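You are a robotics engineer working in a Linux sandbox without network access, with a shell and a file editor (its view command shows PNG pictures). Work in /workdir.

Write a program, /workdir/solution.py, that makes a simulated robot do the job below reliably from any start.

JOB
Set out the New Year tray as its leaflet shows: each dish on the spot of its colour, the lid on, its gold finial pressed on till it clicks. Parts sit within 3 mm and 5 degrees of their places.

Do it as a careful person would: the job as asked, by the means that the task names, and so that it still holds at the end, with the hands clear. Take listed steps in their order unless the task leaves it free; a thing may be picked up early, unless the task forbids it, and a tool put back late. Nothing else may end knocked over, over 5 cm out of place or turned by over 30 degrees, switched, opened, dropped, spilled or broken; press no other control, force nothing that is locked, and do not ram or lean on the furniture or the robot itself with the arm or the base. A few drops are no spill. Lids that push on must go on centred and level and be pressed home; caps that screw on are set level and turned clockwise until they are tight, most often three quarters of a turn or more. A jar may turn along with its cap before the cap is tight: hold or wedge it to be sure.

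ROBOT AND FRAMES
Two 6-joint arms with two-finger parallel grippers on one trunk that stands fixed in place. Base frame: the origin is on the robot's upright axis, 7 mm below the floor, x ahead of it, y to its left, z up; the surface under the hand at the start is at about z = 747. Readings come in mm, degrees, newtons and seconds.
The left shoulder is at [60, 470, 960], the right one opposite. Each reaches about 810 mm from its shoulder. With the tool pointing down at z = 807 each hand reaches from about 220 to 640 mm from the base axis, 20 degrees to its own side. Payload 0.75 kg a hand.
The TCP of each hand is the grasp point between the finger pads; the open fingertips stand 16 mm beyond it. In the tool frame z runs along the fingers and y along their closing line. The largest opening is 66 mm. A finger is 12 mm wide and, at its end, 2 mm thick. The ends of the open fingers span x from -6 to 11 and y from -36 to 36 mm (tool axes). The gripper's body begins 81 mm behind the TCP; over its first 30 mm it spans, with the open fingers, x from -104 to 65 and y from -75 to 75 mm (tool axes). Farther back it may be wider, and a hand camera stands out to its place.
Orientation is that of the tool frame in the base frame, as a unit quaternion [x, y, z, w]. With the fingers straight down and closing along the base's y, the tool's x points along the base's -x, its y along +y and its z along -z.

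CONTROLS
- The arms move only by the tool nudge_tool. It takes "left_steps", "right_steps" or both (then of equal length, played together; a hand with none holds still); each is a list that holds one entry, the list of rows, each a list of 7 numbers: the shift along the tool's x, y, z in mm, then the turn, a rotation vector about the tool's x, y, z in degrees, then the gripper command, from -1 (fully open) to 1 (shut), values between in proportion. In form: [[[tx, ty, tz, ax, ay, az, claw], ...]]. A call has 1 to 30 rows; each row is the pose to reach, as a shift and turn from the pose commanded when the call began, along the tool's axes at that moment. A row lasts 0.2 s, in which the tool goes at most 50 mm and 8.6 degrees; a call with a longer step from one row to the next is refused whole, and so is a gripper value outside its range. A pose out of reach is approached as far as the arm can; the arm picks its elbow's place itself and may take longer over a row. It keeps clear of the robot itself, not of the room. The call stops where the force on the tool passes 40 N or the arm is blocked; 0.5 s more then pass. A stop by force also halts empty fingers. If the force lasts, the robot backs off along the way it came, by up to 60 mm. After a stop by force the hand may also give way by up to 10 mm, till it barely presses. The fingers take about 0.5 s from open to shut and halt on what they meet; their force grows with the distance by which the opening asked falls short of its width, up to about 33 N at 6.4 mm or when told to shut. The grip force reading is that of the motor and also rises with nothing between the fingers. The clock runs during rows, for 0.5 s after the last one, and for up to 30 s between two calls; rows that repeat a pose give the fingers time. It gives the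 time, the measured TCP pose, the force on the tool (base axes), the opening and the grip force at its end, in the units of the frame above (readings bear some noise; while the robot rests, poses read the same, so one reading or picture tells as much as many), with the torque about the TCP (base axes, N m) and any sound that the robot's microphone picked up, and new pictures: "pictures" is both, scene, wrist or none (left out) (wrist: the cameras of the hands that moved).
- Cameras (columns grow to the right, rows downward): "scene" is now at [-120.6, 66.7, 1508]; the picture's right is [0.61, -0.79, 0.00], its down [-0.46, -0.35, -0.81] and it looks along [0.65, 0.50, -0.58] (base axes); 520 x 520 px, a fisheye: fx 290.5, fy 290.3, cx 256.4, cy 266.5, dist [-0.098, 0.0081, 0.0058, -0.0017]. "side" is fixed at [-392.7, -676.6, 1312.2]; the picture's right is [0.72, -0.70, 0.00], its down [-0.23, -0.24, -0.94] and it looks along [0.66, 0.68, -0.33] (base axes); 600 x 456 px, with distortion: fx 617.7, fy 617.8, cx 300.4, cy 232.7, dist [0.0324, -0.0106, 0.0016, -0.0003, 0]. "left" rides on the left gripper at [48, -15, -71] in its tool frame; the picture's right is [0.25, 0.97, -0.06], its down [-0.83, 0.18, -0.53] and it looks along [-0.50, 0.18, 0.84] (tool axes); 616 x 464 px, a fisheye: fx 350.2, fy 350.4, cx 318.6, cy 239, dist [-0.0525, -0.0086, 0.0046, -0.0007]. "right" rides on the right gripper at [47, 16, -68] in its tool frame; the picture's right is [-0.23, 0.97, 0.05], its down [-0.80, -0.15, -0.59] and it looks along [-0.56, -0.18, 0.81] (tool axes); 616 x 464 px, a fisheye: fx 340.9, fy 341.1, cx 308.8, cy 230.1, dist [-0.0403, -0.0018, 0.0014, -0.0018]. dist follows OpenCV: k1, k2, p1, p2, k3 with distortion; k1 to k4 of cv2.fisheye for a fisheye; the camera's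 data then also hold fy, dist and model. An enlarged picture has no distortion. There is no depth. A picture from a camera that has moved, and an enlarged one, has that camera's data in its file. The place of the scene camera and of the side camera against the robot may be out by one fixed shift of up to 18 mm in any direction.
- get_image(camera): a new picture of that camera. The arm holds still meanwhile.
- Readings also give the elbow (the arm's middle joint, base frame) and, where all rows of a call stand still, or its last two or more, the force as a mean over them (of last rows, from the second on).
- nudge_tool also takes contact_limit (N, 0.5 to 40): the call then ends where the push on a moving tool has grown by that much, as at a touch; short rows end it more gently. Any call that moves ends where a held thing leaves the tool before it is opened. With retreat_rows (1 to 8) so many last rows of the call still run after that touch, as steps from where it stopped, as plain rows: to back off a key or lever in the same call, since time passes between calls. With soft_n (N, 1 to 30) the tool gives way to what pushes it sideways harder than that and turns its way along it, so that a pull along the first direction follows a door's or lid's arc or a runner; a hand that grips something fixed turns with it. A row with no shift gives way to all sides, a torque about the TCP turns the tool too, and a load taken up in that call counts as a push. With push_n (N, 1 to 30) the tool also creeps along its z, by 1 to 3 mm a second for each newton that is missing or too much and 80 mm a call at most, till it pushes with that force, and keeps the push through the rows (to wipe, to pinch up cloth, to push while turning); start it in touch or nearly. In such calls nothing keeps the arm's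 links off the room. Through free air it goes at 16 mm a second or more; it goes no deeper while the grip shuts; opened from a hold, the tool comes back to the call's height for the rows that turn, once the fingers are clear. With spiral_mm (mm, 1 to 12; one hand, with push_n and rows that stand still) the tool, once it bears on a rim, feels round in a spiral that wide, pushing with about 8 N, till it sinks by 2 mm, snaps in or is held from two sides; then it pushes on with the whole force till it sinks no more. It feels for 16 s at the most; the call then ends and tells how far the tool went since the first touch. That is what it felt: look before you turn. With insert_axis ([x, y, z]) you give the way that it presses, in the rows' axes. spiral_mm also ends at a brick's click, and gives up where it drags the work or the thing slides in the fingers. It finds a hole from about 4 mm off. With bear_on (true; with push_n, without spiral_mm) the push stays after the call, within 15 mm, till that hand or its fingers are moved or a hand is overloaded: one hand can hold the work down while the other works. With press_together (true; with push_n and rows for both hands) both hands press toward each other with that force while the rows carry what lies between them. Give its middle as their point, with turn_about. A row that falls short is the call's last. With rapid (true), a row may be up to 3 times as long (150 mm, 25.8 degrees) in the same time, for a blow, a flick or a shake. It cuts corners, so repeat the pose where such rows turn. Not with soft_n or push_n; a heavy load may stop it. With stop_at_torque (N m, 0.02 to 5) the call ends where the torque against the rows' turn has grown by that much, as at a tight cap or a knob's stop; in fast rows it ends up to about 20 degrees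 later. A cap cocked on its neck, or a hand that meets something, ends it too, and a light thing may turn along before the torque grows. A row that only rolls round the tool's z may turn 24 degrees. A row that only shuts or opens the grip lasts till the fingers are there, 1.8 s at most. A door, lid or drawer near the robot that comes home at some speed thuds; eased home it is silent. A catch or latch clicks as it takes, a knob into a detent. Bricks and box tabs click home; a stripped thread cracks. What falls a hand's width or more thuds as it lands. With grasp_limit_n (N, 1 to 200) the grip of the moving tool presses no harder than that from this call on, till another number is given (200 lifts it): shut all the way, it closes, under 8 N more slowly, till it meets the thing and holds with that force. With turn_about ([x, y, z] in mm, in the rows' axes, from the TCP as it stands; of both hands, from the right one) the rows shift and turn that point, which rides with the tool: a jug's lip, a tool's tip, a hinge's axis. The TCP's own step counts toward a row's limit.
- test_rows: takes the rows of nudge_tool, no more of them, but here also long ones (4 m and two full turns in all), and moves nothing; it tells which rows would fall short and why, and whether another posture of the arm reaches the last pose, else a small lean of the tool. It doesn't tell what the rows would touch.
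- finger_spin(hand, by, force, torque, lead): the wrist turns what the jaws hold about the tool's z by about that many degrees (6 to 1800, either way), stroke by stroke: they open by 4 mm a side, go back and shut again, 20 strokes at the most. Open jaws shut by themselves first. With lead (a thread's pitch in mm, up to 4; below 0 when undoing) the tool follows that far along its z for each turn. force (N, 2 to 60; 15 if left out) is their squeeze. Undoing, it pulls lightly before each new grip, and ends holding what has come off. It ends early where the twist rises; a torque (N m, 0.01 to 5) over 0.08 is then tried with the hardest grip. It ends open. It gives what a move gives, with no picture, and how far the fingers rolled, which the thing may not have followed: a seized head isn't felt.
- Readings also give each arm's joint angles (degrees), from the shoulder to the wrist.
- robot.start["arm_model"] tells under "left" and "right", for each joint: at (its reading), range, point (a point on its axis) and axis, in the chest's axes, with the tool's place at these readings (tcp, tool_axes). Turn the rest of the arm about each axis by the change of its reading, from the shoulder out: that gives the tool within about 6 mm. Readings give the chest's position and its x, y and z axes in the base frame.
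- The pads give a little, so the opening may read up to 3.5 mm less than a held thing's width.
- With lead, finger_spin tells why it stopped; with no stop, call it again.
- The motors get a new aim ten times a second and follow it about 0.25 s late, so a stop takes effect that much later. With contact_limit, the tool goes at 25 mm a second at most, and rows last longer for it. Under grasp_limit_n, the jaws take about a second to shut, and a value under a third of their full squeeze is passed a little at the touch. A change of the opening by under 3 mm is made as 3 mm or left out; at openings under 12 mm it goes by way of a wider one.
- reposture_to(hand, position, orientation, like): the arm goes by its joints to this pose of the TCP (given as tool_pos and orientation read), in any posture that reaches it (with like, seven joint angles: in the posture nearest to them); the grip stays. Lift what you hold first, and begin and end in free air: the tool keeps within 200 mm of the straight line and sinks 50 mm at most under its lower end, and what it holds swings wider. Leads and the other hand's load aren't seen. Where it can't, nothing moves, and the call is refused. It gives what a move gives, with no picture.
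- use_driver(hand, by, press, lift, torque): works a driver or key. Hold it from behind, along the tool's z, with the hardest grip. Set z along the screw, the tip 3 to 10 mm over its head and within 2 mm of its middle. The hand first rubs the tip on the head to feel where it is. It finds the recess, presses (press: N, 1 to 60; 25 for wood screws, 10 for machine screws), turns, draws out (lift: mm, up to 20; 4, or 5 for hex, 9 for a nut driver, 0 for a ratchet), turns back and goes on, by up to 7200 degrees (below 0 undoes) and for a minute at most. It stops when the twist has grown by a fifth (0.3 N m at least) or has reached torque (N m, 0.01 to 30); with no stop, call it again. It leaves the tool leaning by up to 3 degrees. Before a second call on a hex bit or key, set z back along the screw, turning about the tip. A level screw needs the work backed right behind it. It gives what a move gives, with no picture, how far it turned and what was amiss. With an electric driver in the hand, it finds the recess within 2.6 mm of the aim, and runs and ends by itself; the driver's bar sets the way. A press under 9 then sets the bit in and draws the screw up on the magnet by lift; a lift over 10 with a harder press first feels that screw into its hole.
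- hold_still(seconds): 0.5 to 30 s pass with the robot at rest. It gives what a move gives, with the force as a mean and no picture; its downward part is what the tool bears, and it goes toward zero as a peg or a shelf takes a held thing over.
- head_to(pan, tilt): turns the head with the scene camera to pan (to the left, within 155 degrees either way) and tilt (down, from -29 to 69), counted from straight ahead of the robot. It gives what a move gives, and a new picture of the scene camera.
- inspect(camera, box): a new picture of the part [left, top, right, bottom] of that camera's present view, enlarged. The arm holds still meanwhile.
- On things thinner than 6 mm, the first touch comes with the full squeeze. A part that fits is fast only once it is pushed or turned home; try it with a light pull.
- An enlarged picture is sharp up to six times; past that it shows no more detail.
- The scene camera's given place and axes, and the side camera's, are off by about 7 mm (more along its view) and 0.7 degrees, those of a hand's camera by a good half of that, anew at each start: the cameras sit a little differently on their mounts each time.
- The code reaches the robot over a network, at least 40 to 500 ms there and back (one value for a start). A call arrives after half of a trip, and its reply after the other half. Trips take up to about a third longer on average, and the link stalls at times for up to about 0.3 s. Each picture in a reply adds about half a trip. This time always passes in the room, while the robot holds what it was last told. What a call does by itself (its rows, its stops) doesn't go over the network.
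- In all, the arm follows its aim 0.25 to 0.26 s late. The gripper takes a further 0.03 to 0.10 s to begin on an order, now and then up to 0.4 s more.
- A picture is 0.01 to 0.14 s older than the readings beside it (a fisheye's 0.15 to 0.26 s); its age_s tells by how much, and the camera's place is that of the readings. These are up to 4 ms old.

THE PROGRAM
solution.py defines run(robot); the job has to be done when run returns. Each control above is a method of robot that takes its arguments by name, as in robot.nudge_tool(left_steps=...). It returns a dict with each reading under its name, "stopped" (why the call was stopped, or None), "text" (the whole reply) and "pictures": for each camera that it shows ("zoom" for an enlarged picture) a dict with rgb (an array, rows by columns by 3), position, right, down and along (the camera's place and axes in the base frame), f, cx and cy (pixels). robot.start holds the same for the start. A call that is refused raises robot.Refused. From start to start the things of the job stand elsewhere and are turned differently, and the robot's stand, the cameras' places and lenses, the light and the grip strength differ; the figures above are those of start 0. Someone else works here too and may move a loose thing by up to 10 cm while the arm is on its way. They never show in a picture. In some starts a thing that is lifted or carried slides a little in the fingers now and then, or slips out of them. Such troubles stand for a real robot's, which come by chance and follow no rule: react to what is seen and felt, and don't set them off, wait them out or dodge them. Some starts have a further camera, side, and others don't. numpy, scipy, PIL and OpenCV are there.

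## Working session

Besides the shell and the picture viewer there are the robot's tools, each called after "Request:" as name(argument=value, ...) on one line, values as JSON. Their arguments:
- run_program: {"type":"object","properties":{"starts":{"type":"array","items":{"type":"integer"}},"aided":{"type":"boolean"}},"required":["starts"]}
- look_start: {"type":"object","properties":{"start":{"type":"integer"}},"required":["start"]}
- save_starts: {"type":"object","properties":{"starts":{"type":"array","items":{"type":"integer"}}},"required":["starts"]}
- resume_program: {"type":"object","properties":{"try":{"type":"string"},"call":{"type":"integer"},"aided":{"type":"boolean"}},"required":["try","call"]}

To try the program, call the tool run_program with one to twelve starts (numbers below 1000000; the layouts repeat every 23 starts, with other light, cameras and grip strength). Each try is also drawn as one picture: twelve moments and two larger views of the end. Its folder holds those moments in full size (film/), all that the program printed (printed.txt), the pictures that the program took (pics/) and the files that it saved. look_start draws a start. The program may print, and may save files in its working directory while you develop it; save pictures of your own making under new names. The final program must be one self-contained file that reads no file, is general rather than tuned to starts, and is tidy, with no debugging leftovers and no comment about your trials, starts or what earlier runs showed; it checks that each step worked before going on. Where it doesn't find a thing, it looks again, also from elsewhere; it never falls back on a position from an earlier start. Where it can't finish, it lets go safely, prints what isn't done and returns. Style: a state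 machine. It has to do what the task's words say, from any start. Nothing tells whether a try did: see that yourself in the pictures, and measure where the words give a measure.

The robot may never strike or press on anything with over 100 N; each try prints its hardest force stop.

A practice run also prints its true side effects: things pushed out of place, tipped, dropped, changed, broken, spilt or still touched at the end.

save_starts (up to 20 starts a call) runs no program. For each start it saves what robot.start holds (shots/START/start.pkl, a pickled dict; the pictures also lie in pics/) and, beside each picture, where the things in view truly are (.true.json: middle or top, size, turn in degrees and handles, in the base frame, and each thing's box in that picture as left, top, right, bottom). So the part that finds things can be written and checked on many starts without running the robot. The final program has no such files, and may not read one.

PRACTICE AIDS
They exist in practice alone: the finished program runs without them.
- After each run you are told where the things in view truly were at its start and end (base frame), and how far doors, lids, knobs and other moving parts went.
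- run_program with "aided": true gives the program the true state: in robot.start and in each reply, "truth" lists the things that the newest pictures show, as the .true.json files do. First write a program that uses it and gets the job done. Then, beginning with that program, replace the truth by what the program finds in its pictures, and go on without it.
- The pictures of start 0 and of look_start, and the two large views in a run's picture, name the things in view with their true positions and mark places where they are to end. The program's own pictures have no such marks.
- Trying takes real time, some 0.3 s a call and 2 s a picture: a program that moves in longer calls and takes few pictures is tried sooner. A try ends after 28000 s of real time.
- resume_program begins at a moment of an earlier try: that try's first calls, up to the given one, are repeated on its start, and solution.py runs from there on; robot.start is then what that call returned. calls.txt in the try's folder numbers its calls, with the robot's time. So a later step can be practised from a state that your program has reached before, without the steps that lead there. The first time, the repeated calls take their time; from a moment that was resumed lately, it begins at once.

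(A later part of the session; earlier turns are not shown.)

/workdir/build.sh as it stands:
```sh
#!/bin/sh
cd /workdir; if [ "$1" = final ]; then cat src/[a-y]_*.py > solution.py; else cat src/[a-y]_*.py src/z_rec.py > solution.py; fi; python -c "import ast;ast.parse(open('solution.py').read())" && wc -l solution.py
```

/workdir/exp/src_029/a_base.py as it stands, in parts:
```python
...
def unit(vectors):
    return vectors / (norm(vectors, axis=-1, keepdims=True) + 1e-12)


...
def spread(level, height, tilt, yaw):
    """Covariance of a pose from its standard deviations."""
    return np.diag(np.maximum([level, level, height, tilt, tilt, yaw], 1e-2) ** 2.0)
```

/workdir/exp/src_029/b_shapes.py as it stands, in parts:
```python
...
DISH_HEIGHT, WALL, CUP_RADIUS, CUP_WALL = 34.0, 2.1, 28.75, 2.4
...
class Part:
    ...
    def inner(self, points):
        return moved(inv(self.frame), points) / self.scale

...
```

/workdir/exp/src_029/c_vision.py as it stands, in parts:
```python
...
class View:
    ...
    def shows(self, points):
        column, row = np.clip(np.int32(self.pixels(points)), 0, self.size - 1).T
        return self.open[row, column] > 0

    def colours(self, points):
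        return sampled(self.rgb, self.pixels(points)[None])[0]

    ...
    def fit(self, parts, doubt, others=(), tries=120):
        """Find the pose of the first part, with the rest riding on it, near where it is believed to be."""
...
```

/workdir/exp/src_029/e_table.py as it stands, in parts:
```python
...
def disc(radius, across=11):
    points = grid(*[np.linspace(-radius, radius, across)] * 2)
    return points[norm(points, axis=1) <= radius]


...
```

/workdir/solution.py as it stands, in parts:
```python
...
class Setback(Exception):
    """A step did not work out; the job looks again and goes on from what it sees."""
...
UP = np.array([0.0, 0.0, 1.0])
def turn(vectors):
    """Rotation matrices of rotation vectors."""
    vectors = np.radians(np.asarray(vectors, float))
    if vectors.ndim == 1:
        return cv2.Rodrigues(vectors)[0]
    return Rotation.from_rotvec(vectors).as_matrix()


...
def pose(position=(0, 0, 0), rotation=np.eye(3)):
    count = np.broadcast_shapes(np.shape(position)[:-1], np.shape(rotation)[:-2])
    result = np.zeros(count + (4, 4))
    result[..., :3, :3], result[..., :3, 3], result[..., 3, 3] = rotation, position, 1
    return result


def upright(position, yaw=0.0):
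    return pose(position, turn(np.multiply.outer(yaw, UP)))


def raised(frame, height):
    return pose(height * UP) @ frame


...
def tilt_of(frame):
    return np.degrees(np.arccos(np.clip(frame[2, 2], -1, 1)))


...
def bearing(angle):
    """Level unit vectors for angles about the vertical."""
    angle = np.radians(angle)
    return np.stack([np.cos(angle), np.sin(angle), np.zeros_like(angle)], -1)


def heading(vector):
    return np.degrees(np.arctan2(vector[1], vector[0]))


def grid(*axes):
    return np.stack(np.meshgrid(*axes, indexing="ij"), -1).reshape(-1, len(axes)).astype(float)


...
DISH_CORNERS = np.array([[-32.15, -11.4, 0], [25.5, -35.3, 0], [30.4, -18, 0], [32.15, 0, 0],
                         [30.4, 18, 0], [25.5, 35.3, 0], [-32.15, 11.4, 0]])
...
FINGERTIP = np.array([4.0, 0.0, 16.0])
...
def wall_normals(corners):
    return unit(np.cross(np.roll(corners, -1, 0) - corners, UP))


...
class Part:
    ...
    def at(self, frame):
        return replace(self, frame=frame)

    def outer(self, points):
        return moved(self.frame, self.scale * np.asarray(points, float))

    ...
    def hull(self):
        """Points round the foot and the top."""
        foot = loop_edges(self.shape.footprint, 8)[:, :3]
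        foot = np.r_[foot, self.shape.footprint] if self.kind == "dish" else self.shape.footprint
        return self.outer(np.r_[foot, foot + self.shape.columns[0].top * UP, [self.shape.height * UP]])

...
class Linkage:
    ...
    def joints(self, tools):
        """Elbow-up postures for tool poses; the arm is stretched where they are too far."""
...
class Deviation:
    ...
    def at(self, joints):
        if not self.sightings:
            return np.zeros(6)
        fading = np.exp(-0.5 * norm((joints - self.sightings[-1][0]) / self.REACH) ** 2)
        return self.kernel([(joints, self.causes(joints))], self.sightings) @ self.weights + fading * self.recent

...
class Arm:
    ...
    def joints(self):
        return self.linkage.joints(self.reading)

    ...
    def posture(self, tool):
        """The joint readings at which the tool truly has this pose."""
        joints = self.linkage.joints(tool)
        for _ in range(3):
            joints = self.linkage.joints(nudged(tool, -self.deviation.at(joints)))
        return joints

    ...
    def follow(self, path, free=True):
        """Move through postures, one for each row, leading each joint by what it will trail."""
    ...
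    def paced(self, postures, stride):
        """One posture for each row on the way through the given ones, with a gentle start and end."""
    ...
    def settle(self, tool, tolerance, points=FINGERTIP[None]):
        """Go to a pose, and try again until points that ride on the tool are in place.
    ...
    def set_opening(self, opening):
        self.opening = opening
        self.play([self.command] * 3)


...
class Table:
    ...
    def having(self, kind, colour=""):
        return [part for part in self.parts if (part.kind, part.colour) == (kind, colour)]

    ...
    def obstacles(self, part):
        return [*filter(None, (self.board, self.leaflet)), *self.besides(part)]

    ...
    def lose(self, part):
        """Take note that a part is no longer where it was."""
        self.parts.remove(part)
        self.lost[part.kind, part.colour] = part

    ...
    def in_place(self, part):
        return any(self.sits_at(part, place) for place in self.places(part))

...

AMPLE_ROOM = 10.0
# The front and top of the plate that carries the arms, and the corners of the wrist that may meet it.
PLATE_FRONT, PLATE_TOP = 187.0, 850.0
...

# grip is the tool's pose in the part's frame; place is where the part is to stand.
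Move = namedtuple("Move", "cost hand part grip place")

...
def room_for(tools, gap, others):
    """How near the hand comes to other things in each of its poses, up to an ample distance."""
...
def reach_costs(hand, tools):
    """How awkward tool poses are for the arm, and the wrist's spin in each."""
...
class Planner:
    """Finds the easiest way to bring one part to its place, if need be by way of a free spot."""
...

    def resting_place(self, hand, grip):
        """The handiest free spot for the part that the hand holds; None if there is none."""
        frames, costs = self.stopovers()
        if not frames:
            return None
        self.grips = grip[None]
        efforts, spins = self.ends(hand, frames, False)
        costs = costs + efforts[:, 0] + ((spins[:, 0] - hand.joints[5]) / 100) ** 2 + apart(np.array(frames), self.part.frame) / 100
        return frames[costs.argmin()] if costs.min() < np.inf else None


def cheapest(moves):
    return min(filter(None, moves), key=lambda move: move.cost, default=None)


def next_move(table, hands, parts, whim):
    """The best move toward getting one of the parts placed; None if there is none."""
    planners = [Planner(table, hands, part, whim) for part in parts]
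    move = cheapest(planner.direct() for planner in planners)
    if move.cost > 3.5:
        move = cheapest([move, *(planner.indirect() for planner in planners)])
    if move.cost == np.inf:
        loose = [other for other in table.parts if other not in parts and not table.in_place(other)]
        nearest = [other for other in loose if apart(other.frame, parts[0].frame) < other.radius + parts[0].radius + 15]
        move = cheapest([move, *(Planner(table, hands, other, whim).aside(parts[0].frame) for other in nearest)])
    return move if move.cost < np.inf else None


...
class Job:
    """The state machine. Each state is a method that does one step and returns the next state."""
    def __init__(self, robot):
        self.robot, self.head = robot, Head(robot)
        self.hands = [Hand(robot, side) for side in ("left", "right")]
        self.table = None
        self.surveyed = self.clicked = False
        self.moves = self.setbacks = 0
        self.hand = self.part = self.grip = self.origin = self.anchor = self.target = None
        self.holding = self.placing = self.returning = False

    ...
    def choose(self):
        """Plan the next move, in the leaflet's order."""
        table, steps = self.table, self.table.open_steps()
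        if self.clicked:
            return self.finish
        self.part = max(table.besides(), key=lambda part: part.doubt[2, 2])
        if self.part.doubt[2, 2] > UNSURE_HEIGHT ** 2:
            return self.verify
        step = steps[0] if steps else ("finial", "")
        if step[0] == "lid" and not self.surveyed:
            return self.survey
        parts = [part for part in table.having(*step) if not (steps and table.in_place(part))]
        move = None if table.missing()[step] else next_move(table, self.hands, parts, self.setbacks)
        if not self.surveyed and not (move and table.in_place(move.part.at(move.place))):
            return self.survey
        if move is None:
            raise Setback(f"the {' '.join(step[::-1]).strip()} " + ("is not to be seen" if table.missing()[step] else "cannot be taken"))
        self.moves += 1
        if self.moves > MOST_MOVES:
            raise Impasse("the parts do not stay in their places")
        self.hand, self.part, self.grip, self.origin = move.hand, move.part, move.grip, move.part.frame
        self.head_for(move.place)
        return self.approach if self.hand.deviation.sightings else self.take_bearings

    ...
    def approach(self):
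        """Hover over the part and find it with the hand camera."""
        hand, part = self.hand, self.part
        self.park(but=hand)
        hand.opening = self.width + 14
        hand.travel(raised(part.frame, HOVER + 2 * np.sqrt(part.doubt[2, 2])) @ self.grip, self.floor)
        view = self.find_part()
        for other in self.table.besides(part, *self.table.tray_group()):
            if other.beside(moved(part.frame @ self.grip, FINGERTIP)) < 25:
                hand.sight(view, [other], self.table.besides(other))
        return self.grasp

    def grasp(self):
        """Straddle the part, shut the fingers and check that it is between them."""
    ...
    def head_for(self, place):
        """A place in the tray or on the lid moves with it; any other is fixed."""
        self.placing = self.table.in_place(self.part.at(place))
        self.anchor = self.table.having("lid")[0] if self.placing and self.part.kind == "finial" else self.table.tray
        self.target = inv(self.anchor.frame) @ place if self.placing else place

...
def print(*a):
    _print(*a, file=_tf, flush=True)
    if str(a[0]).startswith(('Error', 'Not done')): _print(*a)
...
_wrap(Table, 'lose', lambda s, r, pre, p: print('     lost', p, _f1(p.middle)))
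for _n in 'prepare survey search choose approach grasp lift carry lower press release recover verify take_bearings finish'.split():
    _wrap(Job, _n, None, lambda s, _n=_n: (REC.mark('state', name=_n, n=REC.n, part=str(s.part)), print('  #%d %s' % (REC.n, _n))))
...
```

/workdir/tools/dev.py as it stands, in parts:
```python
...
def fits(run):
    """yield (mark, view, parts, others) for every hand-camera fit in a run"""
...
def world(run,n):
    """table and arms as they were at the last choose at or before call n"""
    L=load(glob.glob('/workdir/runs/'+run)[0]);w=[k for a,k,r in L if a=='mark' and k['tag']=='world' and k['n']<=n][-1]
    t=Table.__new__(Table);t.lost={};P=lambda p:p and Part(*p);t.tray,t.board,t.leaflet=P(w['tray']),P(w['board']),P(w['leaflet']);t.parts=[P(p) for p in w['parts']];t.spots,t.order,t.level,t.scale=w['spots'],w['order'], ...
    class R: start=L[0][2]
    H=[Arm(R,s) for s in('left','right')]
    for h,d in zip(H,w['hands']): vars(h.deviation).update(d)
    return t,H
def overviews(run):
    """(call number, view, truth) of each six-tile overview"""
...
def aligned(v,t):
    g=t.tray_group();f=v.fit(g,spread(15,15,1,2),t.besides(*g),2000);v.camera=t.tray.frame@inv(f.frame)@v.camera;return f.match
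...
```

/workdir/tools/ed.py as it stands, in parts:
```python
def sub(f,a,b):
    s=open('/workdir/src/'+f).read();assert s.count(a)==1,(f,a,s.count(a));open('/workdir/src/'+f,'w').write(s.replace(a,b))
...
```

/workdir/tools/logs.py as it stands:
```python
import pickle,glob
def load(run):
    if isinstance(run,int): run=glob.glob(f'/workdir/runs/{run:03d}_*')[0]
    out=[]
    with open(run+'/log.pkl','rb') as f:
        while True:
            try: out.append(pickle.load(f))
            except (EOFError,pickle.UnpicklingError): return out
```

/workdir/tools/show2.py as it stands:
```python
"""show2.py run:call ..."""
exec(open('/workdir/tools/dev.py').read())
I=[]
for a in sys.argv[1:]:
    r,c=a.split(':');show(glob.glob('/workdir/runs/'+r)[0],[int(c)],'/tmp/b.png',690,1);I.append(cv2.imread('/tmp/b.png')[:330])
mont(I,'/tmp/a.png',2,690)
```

```bash
cd /workdir && export OMP_NUM_THREADS=1 OPENBLAS_NUM_THREADS=1 && cat tools/ed.py && cat > /tmp/e.py <<'E'
exec(open('/workdir/tools/ed.py').read())
sub('g_plan','''# grip is the tool's pose in the part's frame; place is where the part is to stand.
Move = namedtuple("Move", "cost hand part grip place")''','''# grip is the tool's pose in the part's frame; place is where the part is to stand, unless it is only tipped over.
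Move = namedtuple("Move", "cost hand part grip place tipping", defaults=[False])''')
sub('g_plan','''    def resting_place(self''','''    def tip_over(self):
        """A move that starts in front of the top of the rim of a part that lies on its side."""
        part = self.part
        rim = part.outer(part.shape.footprint + part.shape.height * UP)
        start = upright(rim[rim[:, 2].argmax()], heading(part.frame[:3, 2])) @ pose([TIPPING_RUN_UP, 0, -10])
        yaws, leans = grid(range(0, 360, 30), (-25, 0, 25)).T
        tools = start @ upright([0, 0, 0], yaws) @ pose(rotation=turn(np.outer(180 + leans, [0, 1, 0]))) @ pose(-FINGERTIP)
        costs = np.where(room_for(tools, 4, [part, *self.others]) > 2, abs(leans) / 5 + abs(bearing(yaws)[:, 1]), np.inf)
        return cheapest(Move(cost, hand, part, inv(part.frame) @ tool, part.frame, True) for hand in self.hands
                        for tool, cost in zip(tools, costs + reach_costs(hand, tools)[0]))

    def resting_place(self''')
sub('g_plan','''AMPLE_ROOM = 10.0
''','''AMPLE_ROOM, TIPPING_RUN_UP = 10.0, 18.0
''')
sub('g_plan','''    if move.cost == np.inf:
        loose''','''    if move.cost > 12:
        move = cheapest([move, *(planner.tip_over() for planner in planners if tilt_of(planner.part.frame) > 70)])
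    if move.cost == np.inf:
        loose''')
sub('h_job','''self.holding = self.placing = self.returning = False''','''self.holding = self.placing = self.returning = self.tipping = False''')
sub('h_job','''        self.hand, self.part, self.grip, self.origin = move.hand, move.part, move.grip, move.part.frame
        self.head_for(move.place)
''','''        _, self.hand, self.part, self.grip, place, self.tipping = move
        self.origin = self.part.frame
        self.head_for(place)
''')
sub('h_job','''        return self.grasp

''','''        return self.tip_over if self.tipping else self.grasp

    def tip_over(self):
        """Push a part that lies on its side back onto its foot, then see how it stands."""
        hand, part = self.hand, self.part
        self.surveyed, start = False, part.frame @ self.grip
        hand.set_opening(4)
        hand.settle(start, 2)
        hand.move(pose(-(TIPPING_RUN_UP + part.height) * bearing(heading(part.frame[:3, 2]))) @ start, 4, free=False)
        return self.survey

''')
sub('z_rec',"verify take_bearings","verify tip_over take_bearings")
E
python /tmp/e.py && cat > /tmp/t9.py <<'E'
exec(open('/workdir/tools/dev.py').read())
t,H=world('028_start7',360)
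P=[p for p in t.having('dish','blue') if not t.in_place(p)]
print(P[0].frame,tilt_of(P[0].frame))
m=next_move(t,H,P,0);print(m.cost,m.hand.side,m.tipping,P[0].frame@m.grip)
E
python /tmp/t9.py
cat > tools/inject2.py <<'E'

# ======== dev: lay dishes on their side, to practise the recovery
_rng = None; _dropped = Counter()
_carry = Job.carry
def carry(self):
    global _rng
    _rng = _rng or np.random.default_rng(int(10 * self.robot.start['left_tool_pos'][0]) + SEED)
    key = (self.part.kind, self.part.colour); hand, part = self.hand, self.part
    if self.returning or _dropped[key] or key not in KEYS: return _carry(self)
    part.frame = hand.tool @ inv(self.grip); opts = []
    for k in (0, 5, 0, 5, 2, 3):
        n = wall_normals(DISH_CORNERS)[k]
        for yaw in range(0, 360, 30):
            F = upright(part.frame[:3, 3], yaw) @ pose(rotation=turn(78 * np.cross(UP, n)))
            F = raised(F, self.table.level + 4 - part.at(F).hull()[:, 2].min())
            T = F @ self.grip; c, spin = reach_costs(hand, T[None])
            if np.isfinite(c[0]) and T[2, 2] < -0.15 and abs(spin[0] - hand.joints[5]) < 120 and room_for(T[None], 12, self.table.obstacles(part))[0] > 2: opts.append((c[0] + 3 * _rng.random(), T))
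    if not opts: return _carry(self)
    _dropped[key] += 1; T = min(opts, key=lambda o: o[0])[1]
    hand.move(raised(hand.tool, 100), 10); hand.follow(hand.paced(list(np.linspace(hand.joints, hand.posture(raised(T, 70)), 10)), 10)); hand.move(T, 6)
    hand.set_opening(14); hand.move(T @ pose([0, 0, -25]), 6); hand.move(raised(hand.tool, 80), 10); hand.set_opening(0)
    self.holding = False; part.frame = T @ inv(self.grip); self.table.lose(part); self.setbacks = 0
    raise Setback('INJECTED drop of the %s on its side' % part)
Job.carry = carry
_tip = Planner.tip_over
E
./build.sh; (echo "SEED=0; KEYS=[('dish',c) for c in COLOURS]"; cat tools/inject2.py) >> solution.py
```

```text
def sub(f,a,b):
    s=open('/workdir/src/'+f).read();assert s.count(a)==1,(f,a,s.count(a));open('/workdir/src/'+f,'w').write(s.replace(a,b))
def between(f,a,b,new):
    s=open('/workdir/src/'+f).read();i=s.index(a);j=s.index(b,i);open('/workdir/src/'+f,'w').write(s[:i]+new+s[j:])
2118 solution.pyTraceback (most recent call last):
  File "/tmp/e.py", line 2, in <module>
    sub('g_plan','''# grip is the tool's pose in the part's frame; place is where the part is to stand.
    ~~~^^^^^^^^^^^^^^^^^^^^^^^^^^^^^^^^^^^^^^^^^^^^^^^^^^^^^^^^^^^^^^^^^^^^^^^^^^^^^^^^^^^^^^^^^^^^^^^^
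    Move = namedtuple("Move", "cost hand part grip place")''','''# grip is the tool's pose in the part's frame; place is where the part is to stand, unless it is only tipped over.
    ^^^^^^^^^^^^^^^^^^^^^^^^^^^^^^^^^^^^^^^^^^^^^^^^^^^^^^^^^^^^^^^^^^^^^^^^^^^^^^^^^^^^^^^^^^^^^^^^^^^^^^^^^^^^^^^^^^^^^^^^^^^^^^^^^^^^^^^^^^^^^^^^^^^^^^^^^^^^^^^^^^^^^^^^^^^^^^^
    Move = namedtuple("Move", "cost hand part grip place tipping", defaults=[False])''')
    ^^^^^^^^^^^^^^^^^^^^^^^^^^^^^^^^^^^^^^^^^^^^^^^^^^^^^^^^^^^^^^^^^^^^^^^^^^^^^^^^^^^^
  File "<string>", line 2, in sub
FileNotFoundError: [Errno 2] No such file or directory: '/workdir/src/g_plan'
python3.13: can't open file '/tmp/t9.py': [Errno 2] No such file or directory
```

```bash
cd /workdir && export OMP_NUM_THREADS=1 OPENBLAS_NUM_THREADS=1 && sed -i -E "s/sub\('([a-z]_[a-z]+)'/sub('\1.py'/" /tmp/e.py && python /tmp/e.py && cat > /tmp/t9.py <<'E'
exec(open('/workdir/tools/dev.py').read())
t,H=world('028_start7',360)
P=[p for p in t.having('dish','blue') if not t.in_place(p)]
print(P[0].frame,tilt_of(P[0].frame))
m=next_move(t,H,P,0);print(m.cost,m.hand.side,m.tipping,P[0].frame@m.grip)
E
python /tmp/t9.py; ./build.sh; (echo "SEED=0; KEYS=[('dish',c) for c in COLOURS]"; cat tools/inject2.py) >> solution.py
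```

```text
[[ -0.81  -0.41   0.42 566.61]
 [ -0.39  -0.16  -0.91 158.66]
 [  0.43  -0.9   -0.03 782.27]
 [  0.     0.     0.     1.  ]] 91.7319044788515
5.367455881053642 left True [[  0.38  -0.91   0.18 578.12]
 [ -0.82  -0.42  -0.38 115.  ]
 [  0.42   0.    -0.91 828.75]
 [  0.     0.     0.     1.  ]]
2141 solution.py
```

Request:
run_program(starts=[7,12,3,18], aided=true)

```text
start 7: the program ran to its end; ended at 1121 s after 601 calls; force stops 0; side effects: none; picture: runs/030_start7/film.png
truly, at the start (base frame, mm): new year tray middle [486.0, 277.0, 771.0], turned -82.0 degrees; candy cup middle [440.0, -21.0, 777.0], turned -36.0 degrees; peanut roll dish middle [435.0, 83.0, 777.0], turned 85.0 degrees; roast peanut dish middle [331.0, -2.0, 777.0], turned -49.0 degrees; sesame ball dish middle [574.0, 94.0, 777.0], turned -54.0 degrees; green pea dish middle [465.0, -97.0, 777.0], turned 77.0 degrees; peanut roll dish middle [547.0, -120.0, 777.0], turned 12.0 degrees; roast peanut dish middle [345.0, -106.0, 777.0], turned 96.0 degrees; sesame ball dish middle [550.0, -32.0, 777.0], turned 125.0 degrees; green pea dish middle [299.0, 78.0, 777.0], turned 1.0 degrees; window lid middle [499.0, 516.0, 789.0], turned -111.0 degrees; lid finial middle [340.0, 342.0, 775.0], turned 175.0 degrees; new year tray board middle [463.0, 235.0, 754.0], turned -92.0 degrees; new year tray leaflet middle [762.0, 264.0, 880.0], turned -88.0 degrees
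truly, at the end (base frame, mm): new year tray middle [487.0, 276.0, 771.0], turned -82.0 degrees; candy cup middle [488.0, 276.0, 786.0], turned 33.0 degrees; peanut roll dish middle [479.0, 345.0, 786.0], turned 97.0 degrees; roast peanut dish middle [542.0, 235.0, 786.0], turned -38.0 degrees; sesame ball dish middle [419.0, 267.0, 786.0], turned -173.0 degrees; green pea dish middle [446.0, 221.0, 786.0], turned -127.0 degrees; peanut roll dish middle [497.0, 208.0, 786.0], turned -83.0 degrees; roast peanut dish middle [433.0, 318.0, 786.0], turned 142.0 degrees; sesame ball dish middle [556.0, 285.0, 786.0], turned 7.0 degrees; green pea dish middle [529.0, 331.0, 786.0], turned 53.0 degrees; window lid middle [488.0, 276.0, 798.0], turned -142.0 degrees; lid finial middle [488.0, 276.0, 829.0], turned 162.0 degrees

start 12: the program ran to its end; ended at 1112 s after 474 calls; force stops 0; side effects: none; picture: runs/030_start12/film.png
truly, at the start (base frame, mm): new year tray middle [478.0, 296.0, 755.0], turned -94.0 degrees; candy cup middle [442.0, 51.0, 761.0], turned -97.0 degrees; peanut roll dish middle [340.0, -53.0, 761.0], turned -81.0 degrees; roast peanut dish middle [479.0, 113.0, 761.0], turned 0.0 degrees; sesame ball dish middle [354.0, 45.0, 761.0], turned 47.0 degrees; green pea dish middle [570.0, 16.0, 761.0], turned -85.0 degrees; peanut roll dish middle [453.0, -57.0, 761.0], turned -121.0 degrees; roast peanut dish middle [578.0, 108.0, 761.0], turned 13.0 degrees; sesame ball dish middle [354.0, 155.0, 761.0], turned 141.0 degrees; green pea dish middle [537.0, -95.0, 761.0], turned 86.0 degrees; window lid middle [533.0, 654.0, 774.0], turned -143.0 degrees; lid finial middle [319.0, 252.0, 759.0], turned 38.0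 degrees; new year tray board middle [468.0, 280.0, 737.0], turned -93.0 degrees
truly, at the end (base frame, mm): new year tray middle [478.0, 295.0, 755.0], turned -94.0 degrees; candy cup middle [478.0, 296.0, 770.0], turned -107.0 degrees; peanut roll dish middle [473.0, 226.0, 770.0], turned -94.0 degrees; roast peanut dish middle [524.0, 243.0, 770.0], turned -49.0 degrees; sesame ball dish middle [548.0, 290.0, 770.0], turned -4.0 degrees; green pea dish middle [425.0, 249.0, 770.0], turned -139.0 degrees; peanut roll dish middle [483.0, 366.0, 770.0], turned 86.0 degrees; roast peanut dish middle [432.0, 348.0, 770.0], turned 131.0 degrees; sesame ball dish middle [408.0, 300.0, 770.0], turned 176.0 degrees; green pea dish middle [511.0, -80.0, 777.0], turned -105.0 degrees; window lid middle [533.0, 654.0, 774.0], turned -143.0 degrees; lid finial middle [319.0, 252.0, 759.0], turned 38.0 degrees
Not done: yellow dish, lid, finial

start 3: the program ran to its end; ended at 627 s after 303 calls; force stops 0; side effects: none; picture: runs/030_start3/film.png
truly, at the start (base frame, mm): new year tray middle [447.0, 362.0, 756.0], turned -84.0 degrees; candy cup middle [423.0, 116.0, 762.0], turned 12.0 degrees; peanut roll dish middle [546.0, 171.0, 762.0], turned 150.0 degrees; roast peanut dish middle [296.0, -22.0, 762.0], turned -79.0 degrees; sesame ball dish middle [541.0, 81.0, 762.0], turned 111.0 degrees; green pea dish middle [559.0, -19.0, 762.0], turned 15.0 degrees; peanut roll dish middle [260.0, 336.0, 762.0], turned -16.0 degrees; roast peanut dish middle [311.0, 99.0, 762.0], turned 69.0 degrees; sesame ball dish middle [280.0, 231.0, 762.0], turned -23.0 degrees; green pea dish middle [453.0, 3.0, 762.0], turned 76.0 degrees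; window lid middle [365.0, 686.0, 773.0], turned -61.0 degrees; lid finial middle [244.0, 445.0, 759.0], turned -94.0 degrees; new year tray board middle [418.0, 333.0, 739.0], turned -85.0 degrees
truly, at the end (base frame, mm): new year tray middle [446.0, 363.0, 756.0], turned -84.0 degrees; candy cup middle [445.0, 362.0, 770.0], turned 36.0 degrees; peanut roll dish middle [452.0, 298.0, 769.0], turned -84.0 degrees; roast peanut dish middle [496.0, 323.0, 769.0], turned -38.0 degrees; sesame ball dish middle [541.0, 81.0, 762.0], turned 111.0 degrees; green pea dish middle [559.0, -19.0, 762.0], turned 15.0 degrees; peanut roll dish middle [439.0, 427.0, 769.0], turned 96.0 degrees; roast peanut dish middle [330.0, 122.0, 776.0], turned -15.0 degrees; sesame ball dish middle [280.0, 231.0, 762.0], turned -23.0 degrees; green pea dish middle [453.0, 3.0, 762.0], turned 76.0 degrees; window lid middle [365.0, 686.0, 773.0], turned -61.0 degrees; lid finial middle [244.0, 445.0, 759.0], turned -94.0 degrees
Not done: white dish, blue dish, yellow dish, lid, finial

start 18: the program ran to its end; ended at 1504 s after 558 calls; force stops 0; side effects: festive dish6 on the floor; picture: runs/030_start18/film.png
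truly, at the start (base frame, mm): new year tray middle [472.0, 230.0, 756.0], turned -79.0 degrees; candy cup middle [439.0, -7.0, 763.0], turned 98.0 degrees; peanut roll dish middle [555.0, 67.0, 763.0], turned -177.0 degrees; roast peanut dish middle [330.0, -9.0, 763.0], turned -157.0 degrees; sesame ball dish middle [573.0, -35.0, 763.0], turned 142.0 degrees; green pea dish middle [334.0, 75.0, 763.0], turned 78.0 degrees; peanut roll dish middle [457.0, -122.0, 763.0], turned -28.0 degrees; roast peanut dish middle [448.0, 63.0, 763.0], turned 160.0 degrees; sesame ball dish middle [571.0, -122.0, 763.0], turned 115.0 degrees; green pea dish middle [344.0, -126.0, 763.0], turned -121.0 degrees; window lid middle [468.0, 534.0, 775.0], turned 144.0 degrees; lid finial middle [461.0, 381.0, 760.0], turned -44.0 degrees; new year tray board middle [442.0, 219.0, 738.0], turned -88.0 degrees
truly, at the end (base frame, mm): new year tray middle [472.0, 230.0, 756.0], turned -79.0 degrees; candy cup middle [472.0, 230.0, 771.0], turned 49.0 degrees; peanut roll dish middle [460.0, 300.0, 771.0], turned 101.0 degrees; roast peanut dish middle [529.0, 191.0, 771.0], turned -34.0 degrees; sesame ball dish middle [573.0, -35.0, 763.0], turned 142.0 degrees; green pea dish middle [334.0, 75.0, 763.0], turned 78.0 degrees; peanut roll dish middle [484.0, 162.0, 771.0], turned -79.0 degrees; roast peanut dish middle [413.0, 270.0, 771.0], turned 146.0 degrees; sesame ball dish middle [475.0, -600.0, 11.0], turned 172.0 degrees; green pea dish middle [344.0, -126.0, 763.0], turned -121.0 degrees; window lid middle [468.0, 534.0, 775.0], turned 144.0 degrees; lid finial middle [461.0, 381.0, 760.0], turned -44.0 degrees
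Not done: blue dish, yellow dish, lid, finial
```

```bash
cd /workdir && export OMP_NUM_THREADS=1 OPENBLAS_NUM_THREADS=1 && python tools/audit.py 030 14; for s in 7 12 3 18; do echo == $s; grep -E 'INJ|tip_over|trace|thud' runs/030_start$s/trace.txt | uniq -c | cut -c1-150 | head -24; done
```

```text
== 030_start12 NOT DONE worst 363.3 lid, yaw 34, tilt 90; F (13, 53, 'press cup') moves 21
   #26 approach: cup has been moved; #73 carry: left arm stopped: out of reach; #73 carry: there is no way to carry green dish; #128 approach: green dish is out of reach; #211 DROP white dish on its side; #323 DROP yellow dish on its side; #397 approach: yellow dish is not where it was; #406 approach: yellow dish is not where it was; #415 approach: yellow dish is not where it was; #426 approach: yellow dish is not where it was; #435 approach: yellow dish is not where it was; #444 approach: yellow dish is not where it was; #455 approach: yellow dish is not where it was; #464 approach: yellow dish is not where it was
== 030_start18 NOT DONE worst 1117.8 blue dish, yaw 49, tilt 0; F (12, 63, 'press cup') moves 8
   #34 carry: SLIP cup; #77 DROP green dish on its side; #253 DROP blue dish on its side; #298 choose: blue dish is not to be seen; #335 choose: blue dish is not to be seen; #372 choose: blue dish is not to be seen; #409 choose: blue dish is not to be seen; #446 choose: blue dish is not to be seen; #483 choose: blue dish is not to be seen; #520 choose: blue dish is not to be seen; #557 choose: blue dish is not to be seen
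== 030_start3 NOT DONE worst 438.6 yellow dish, yaw 75, tilt 90; F (14, 45, 'press cup') moves 10
   #60 DROP green dish on its side; #165 DROP white dish on its side; #184 grasp: white dish has been moved; #196 grasp: fingers did not close on white dish; #216 grasp: white dish has been moved; #242 take_bearings: right hand's camera does not find parts; #269 approach: white dish is not where it was; #282 approach: white dish has been moved; #292 approach: white dish has been moved; #302 approach: white dish has been moved
== 030_start7 DONE worst 1.8 green dish, yaw 1, tilt 0; F (25, 595, 'press finial') moves 19
   tilts: #244 lift whi 90°; #492 lift yel 90°
   #64 DROP green dish on its side; #221 DROP white dish on its side; #299 DROP blue dish on its side; #459 DROP yellow dish on its side; #476 approach: yellow dish is not where it was
== 7
      1 Setback in carry: INJECTED drop of the green dish on its side
      1 Setback in carry: INJECTED drop of the white dish on its side
      1      trace white dish -> [('368.8 -120.1 780.8', 88, 0.8)]
      1 Setback in carry: INJECTED drop of the blue dish on its side
      1 Setback in carry: INJECTED drop of the yellow dish on its side
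      1      trace yellow dish -> [('489.8 -121.2 789.4', 90, 0.81)]
      1      trace yellow dish -> [('489.7 -121.2 789.4', 90, 0.81)]
== 12
      1   #137 tip_over
      1 Setback in carry: INJECTED drop of the white dish on its side
      1 Setback in carry: INJECTED drop of the yellow dish on its side
      1      trace yellow dish -> [('495.4 -86.8 778.8', 91, 0.75)]
      1      trace yellow dish -> [('495.3 -86.8 778.8', 91, 0.77)]
      1      trace yellow dish -> [('495.8 -86.9 778.7', 91, 0.75)]
      1      trace yellow dish -> [('495.6 -86.8 778.8', 91, 0.76)]
      1      trace yellow dish -> [('495.9 -86.9 778.7', 91, 0.76)]
      2      trace yellow dish -> [('495.6 -86.8 778.8', 91, 0.76)]
      1      trace yellow dish -> [('495.5 -86.8 778.8', 91, 0.77)]
      1      trace yellow dish -> [('495.7 -86.8 778.7', 91, 0.76)]
== 3
      1 Setback in carry: INJECTED drop of the green dish on its side
      1 Setback in carry: INJECTED drop of the white dish on its side
      1      trace white dish -> [('329.2 109.7 778.6', 91, 0.8)]
      6      trace white dish -> []
      1      trace white dish -> [('459.5 -161.3 769.6', 49, 0.59)]
      1      trace white dish -> [('466.3 -118.7 769.7', 49, 0.59)]
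      1      trace white dish -> [('465.5 -117.5 769.9', 50, 0.59)]
      1      trace white dish -> [('464.9 -130.7 770.6', 52, 0.6)]
== 18
      1 Setback in carry: INJECTED drop of the green dish on its side
      1 Setback in carry: INJECTED drop of the blue dish on its side
      6      trace blue dish -> []
      1    [291 nudge_tool] heard: thud, thud
     74      trace blue dish -> []
```

```bash
cd /workdir && export OMP_NUM_THREADS=1 OPENBLAS_NUM_THREADS=1 && cat tools/seg.sh; tools/seg.sh 030_start12 70 150 'settle|heard' 150 | head -50; echo ======; tools/seg.sh 030_start12 386 398 'xx' 150;  echo ======; tools/seg.sh 030_start3 170 305 'settle|discover|trace.*\[\]' 150 | head -70; python tools/show2.py 030_start12:397 030_start3:184 030_start3:216 030_start3:282
```

```text
#!/bin/sh
# seg.sh run a b [exclude]
awk -v a=$2 -v b=$3 '{if(match($0,/[#\[][0-9]+ /)&&RSTART<8){n=substr($0,RSTART+1,RLENGTH-2)+0}} n>=a&&n<=b' /workdir/runs/$1/trace.txt | grep -vE "${4:-zzzz}" | sed 's/^ *//; s/ moved .*//' | cut -c1-${5:-125}
[73 nudge_tool] left hand out of reach, approached as far as the arm can: row 6 (row 6: the arm would meet the robot's body; short by 4.0 mm and 0.0 d
Setback in carry: the left arm stopped: out of reach
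#73 recover
#73 carry
Setback in carry: there is no way to carry the green dish
#73 recover
#78 survey
discover: was missing {} now {} []
#88 choose
MOVE green dish by left from [440.7 -63.8 744.4] to [473.3 359.6 752.9] placing True lean 25 site [32.3 -7.5 27.8]
#88 approach
#92 sight green dish ok m0.93 n157 sur [1.0 -0.6 1.2 -0.2 -0.2 0.1]
#92 grasp
#94 sight green dish ok m0.90 n158 sur [-0.5 0.2 0.3 0.1 -0.0 0.2]
#96 lift
#98 held m0.97 n129 change [0.1 0.2 -0.1 -0.0 0.2 -0.1] gap 2.2
#98 carry
#102 held m0.90 n129 change [0.0 0.1 -0.0 0.0 0.0 0.1] gap 2.2
#102 sight tray ok m0.89 n270 sur [0.2 -0.8 -0.4 -0.2 0.4 0.1]
#102 OFF [1.1 1.1 73.0 0.1 -0.3 -0.4]
#102 lower
#104 held m0.87 n129 change [0.0 0.0 0.0 -0.0 -0.0 -0.0] gap 2.2
#104 sight tray ok m0.85 n186 sur [-0.2 -0.3 -0.2 0.1 0.2 -0.1]
#104 OFF [0.2 0.4 38.4 0.0 -0.3 0.4]
#107 held m0.89 n130 change [0.0 0.0 -0.0 0.0 -0.0 -0.0] gap 2.2
#107 sight tray ok m0.82 n147 sur [-0.2 0.4 0.2 0.4 0.1 -0.2]
#107 OFF [0.7 -0.5 18.0 -0.5 -0.2 -0.2]
#109 held m0.90 n130 change [0.0 0.0 -0.0 0.0 -0.0 -0.0] gap 2.2
#109 sight tray ok m0.81 n151 sur [-0.2 -0.1 -0.0 0.3 0.3 -0.3]
#109 OFF [0.5 -0.3 11.7 -0.5 -0.2 0.0]
#111 held m0.93 n130 change [0.0 0.0 -0.0 0.0 -0.1 0.0] gap 2.2
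#111 sight tray ok m0.84 n139 sur [-0.5 0.5 0.1 0.1 0.0 0.2]
#111 OFF [-0.6 0.3 -0.6 0.3 0.1 0.1]
#111 release
#116 sight tray ok m0.80 n341 sur [0.4 -0.7 -0.6 0.2 0.2 0.1]
=> green dish PLACED [0.2 0.6 -0.0 -0.0 0.0 0.1] m0.93
#116 choose
#116 survey
discover: was missing {} now {} []
#123 choose
#123 take_bearings
#125 sight tray ok m0.68 n2438 sur [-2.1 19.2 11.0 2.4 1.2 1.0]
#125 approach
#128 sight green dish ok m0.81 n187 sur [4.4 3.9 1.8 -6.3 -1.8 -0.3]
Setback in approach: the green dish is out of reach
#128 recover
#128 survey
discover: was missing {} now {} []
#135 choose
MOVE green dish by right from [322.0 -51.2 779.1] to [322.0 -51.2 779.1] placing False lean 96 site [-26.0 -11.6 55.0]
======
#388 sight tray ok m0.83 n857 sur [0.3 -0.3 -0.1 -0.1 -0.0 -0.1]
=> yellow dish PLACED [0.0 0.1 -0.0 0.0 0.0 0.1] m0.94
#388 choose
#388 survey
discover: was missing {} now {} []
#395 choose
MOVE yellow dish by right from [478.1 -81.9 779.1] to [478.1 -81.9 779.1] placing False lean 116 site [-24.5 -11.2 54.3]
#395 approach
#397 sight yellow dish FAIL m0.89 n75 sur [0.1 0.6 -0.4 0.3 2.2 0.0]
lost yellow dish 495.4 -86.8 778.8
Setback in approach: the yellow dish is not where it was
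#397 recover
#397 survey
trace yellow dish -> [('495.3 -86.8 778.8', 91, 0.77)]
discover: was missing {('dish', 'yellow'): 1} now {} [('yellow dish', '477.9 -81.8 779.2', 91)]
======
#172 recover
#172 survey
trace white dish -> [('329.2 109.7 778.6', 91, 0.8)]
#179 choose
MOVE white dish by left from [337.7 124.0 778.9] to [387.1 405.4 754.7] placing True lean 36 site [-1.7 22.4 25.9]
#179 approach
#182 sight white dish ok m0.63 n181 sur [1.3 -0.3 -2.5 -1.1 1.0 -1.4]
#182 grasp
#184 sight white dish ok m0.83 n190 sur [-5.6 4.0 0.9 -5.8 -9.3 -0.1]
Setback in grasp: the white dish has been moved
#184 recover
#184 survey
#191 choose
MOVE white dish by left from [333.2 127.7 777.6] to [390.0 140.0 746.9] placing False lean 36 site [-1.7 22.4 25.9]
#191 approach
#194 sight white dish ok m0.75 n149 sur [-0.7 -0.8 0.7 0.2 -0.3 0.1]
#194 grasp
#196 sight white dish ok m0.69 n223 sur [-0.0 0.6 0.4 0.1 0.3 0.2]
Setback in grasp: the fingers did not close on the white dish
#199 recover
#200 survey
#206 choose
#206 take_bearings
#208 sight tray ok m0.67 n1572 sur [4.6 -5.2 -0.3 -0.7 -2.0 2.2]
#208 approach
#211 sight white dish ok m0.69 n159 sur [3.3 5.4 -3.8 2.9 -2.4 -0.3]
#211 grasp
#216 sight white dish ok m0.93 n121 sur [-57.2 81.1 2.9 -0.0 -0.2 -53.1]
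Setback in grasp: the white dish has been moved
#216 recover
#216 survey
lost white dish 258.5 216.7 777.3
#237 search
#239 choose
#239 take_bearings
#242 sight tray FAIL m0.26 n366 sur [-8.0 -5.3 13.1 0.7 0.8 1.7]
Setback in take_bearings: the right hand's camera does not find the parts
#242 recover
#242 survey
lost white dish 438.1 -235.6 762.8
trace white dish -> [('459.5 -161.3 769.6', 49, 0.59)]
#264 choose
#264 take_bearings
#266 sight tray ok m0.48 n616 sur [24.0 6.0 20.2 2.5 1.3 -3.3]
#266 approach
#269 sight white dish FAIL m0.79 n119 sur [48.0 17.8 -0.5 -1.6 -3.5 -4.1]
lost white dish 459.5 -161.3 769.6
Setback in approach: the white dish is not where it was
#269 recover
#270 survey
trace white dish -> [('466.3 -118.7 769.7', 49, 0.59)]
#277 choose
#277 take_bearings
#279 sight tray ok m0.49 n851 sur [15.4 4.8 21.7 2.8 3.8 -1.9]
#279 approach
#282 sight white dish ok m0.72 n147 sur [77.4 38.4 -3.2 -2.0 6.8 -12.8]
Setback in approach: the white dish has been moved
#282 recover
#282 survey
lost white dish 543.0 -84.1 768.0
trace white dish -> [('465.5 -117.5 769.9', 50, 0.59)]
#289 choose
MOVE white dish by right from [452.9 -118.9 759.1] to [350.0 0.0 746.9] placing False lean 36 site [1.0 23.5 25.9]
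#289 approach
#292 sight white dish ok m0.72 n112 sur [37.0 31.2 1.0 -1.0 2.3 -15.9]
Setback in approach: the white dish has been moved
#292 recover
#292 survey
lost white dish 502.0 -89.7 770.0
trace white dish -> [('464.9 -130.7 770.6', 52, 0.6)]
```

View /tmp/a.png

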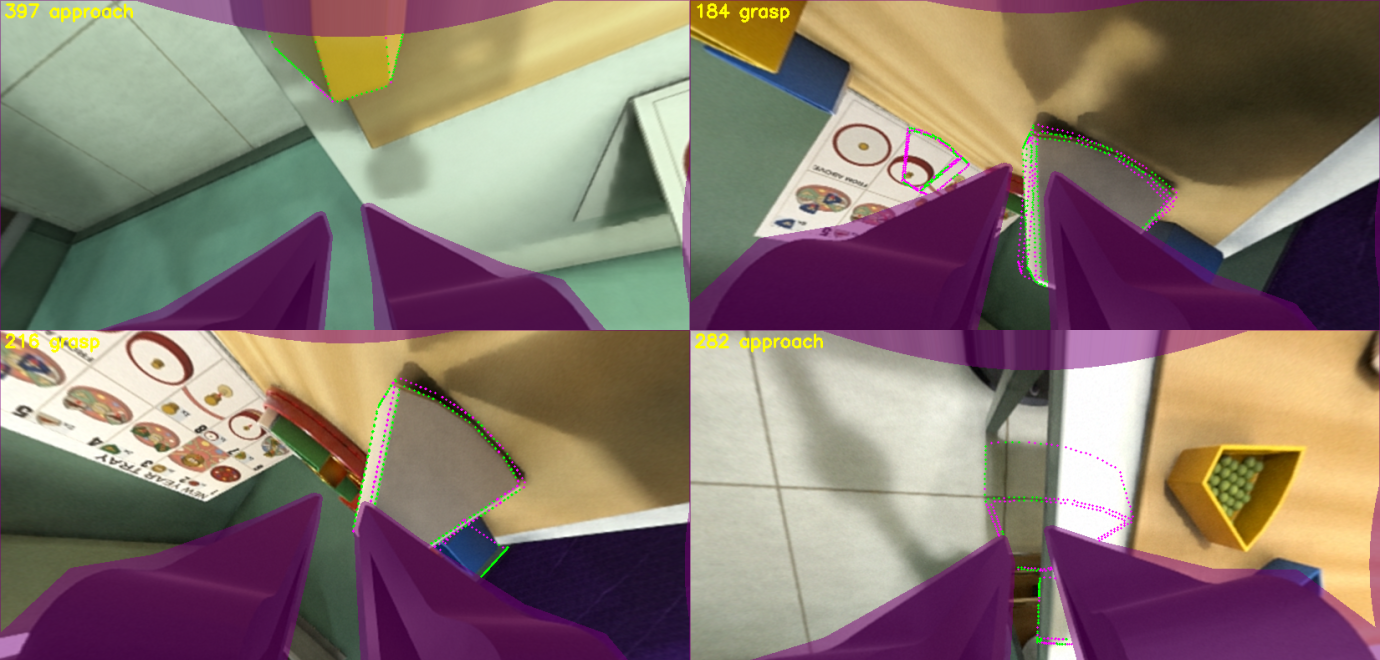

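```bash
cd /workdir && export OMP_NUM_THREADS=1 OPENBLAS_NUM_THREADS=1 && cat > /tmp/t10.py <<'E'
exec(open('/workdir/tools/dev.py').read())
def rough(view,part):
    eye=unit(part.inner(view.camera[:3,3])-17*UP)
    face=part.outer(np.pad(disc(17),((0,0),(0,1)))+DISH_HEIGHT*(eye[2]>0)*UP);face=face[view.shows(face)]
    if len(face)<10: return 'few'
    c=view.colours(face);return 'cos %.2f n%d rough %.3f'%(eye[2],len(face),np.quantile(norm(c-np.median(c,0),axis=1),.8)/norm(np.median(c,0)))
for run in ('030_start3','030_start7','030_start12'):
    for k,view,parts,others in fits('/workdir/runs/'+run):
        if parts[0].kind=='dish' and tilt_of(k['fit'].frame)>60 and k['state'] in('approach','grasp') and k['fit'].match>.6:
            print(run,k['n'],parts[0],'m%.2f'%k['fit'].match,rough(view(),parts[0].at(k['fit'].frame)))
    last=None
    for n,v,T in overviews(run):
        try: t,H=world(run,n+1)
        except IndexError: continue
        P=[p for p in t.parts if tilt_of(p.frame)>60]
        if P and str(P[0])!=last: aligned(v,t);last=str(P[0]);print('  head',n,P[0],rough(v,P[0].at(v.fit(P[:1],spread(3,3,2,2)).frame)))
E
python /tmp/t10.py | uniq
```

```text
030_start3 182 white dish m0.63 cos 0.82 n80 rough 0.055
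030_start3 182 white dish m0.63 cos 0.82 n80 rough 0.056
030_start3 182 white dish m0.63 cos 0.82 n80 rough 0.055
030_start3 182 white dish m0.75 cos 0.07 n81 rough 0.172
030_start3 182 white dish m0.63 cos 0.82 n80 rough 0.055
030_start3 184 white dish m0.83 cos 0.96 n12 rough 0.051
030_start3 194 white dish m0.75 few
030_start3 196 white dish m0.69 cos 0.62 n81 rough 0.092
030_start3 196 white dish m0.69 cos 0.62 n81 rough 0.090
030_start3 196 white dish m0.68 cos 0.62 n81 rough 0.090
030_start3 196 white dish m0.72 cos 0.17 n43 rough 0.029
030_start3 196 white dish m0.69 cos 0.62 n81 rough 0.092
030_start3 211 white dish m0.69 cos 0.81 n64 rough 0.057
030_start3 211 white dish m0.69 cos 0.81 n64 rough 0.056
030_start3 211 white dish m0.69 cos 0.80 n64 rough 0.058
030_start3 211 white dish m0.60 cos 0.06 n81 rough 0.833
030_start3 211 white dish m0.69 cos 0.81 n64 rough 0.057
030_start3 216 white dish m0.69 cos 0.94 n81 rough 0.047
030_start3 216 white dish m0.69 cos 0.94 n81 rough 0.045
030_start3 216 white dish m0.69 cos 0.94 n81 rough 0.046
030_start3 216 white dish m0.93 cos 0.07 n30 rough 0.072
030_start3 302 white dish m0.77 cos 0.09 n81 rough 0.452
  head 179 white dish cos 0.36 n81 rough 0.051
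030_start7 238 white dish m0.88 cos 0.78 n68 rough 0.739
030_start7 240 white dish m0.93 cos 0.96 n49 rough 0.546
030_start7 476 yellow dish m0.87 few
030_start7 486 yellow dish m0.92 cos 0.81 n59 rough 0.687
030_start7 488 yellow dish m0.94 cos 0.96 n17 rough 0.414
  head 235 white dish cos -0.43 n81 rough 0.063
  head 473 yellow dish cos -0.43 n81 rough 0.056
030_start12 128 green dish m0.81 cos 0.12 n48 rough 0.176
030_start12 137 green dish m0.85 cos -0.07 n23 rough 0.344
030_start12 397 yellow dish m0.89 few
030_start12 406 yellow dish m0.88 few
030_start12 415 yellow dish m0.90 few
030_start12 426 yellow dish m0.92 few
030_start12 435 yellow dish m0.90 few
030_start12 444 yellow dish m0.92 few
030_start12 455 yellow dish m0.92 few
030_start12 464 yellow dish m0.93 few
030_start12 473 yellow dish m0.93 few
  head 88 green dish cos 0.33 n81 rough 0.366
  head 337 yellow dish cos -0.67 n81 rough 0.357
```

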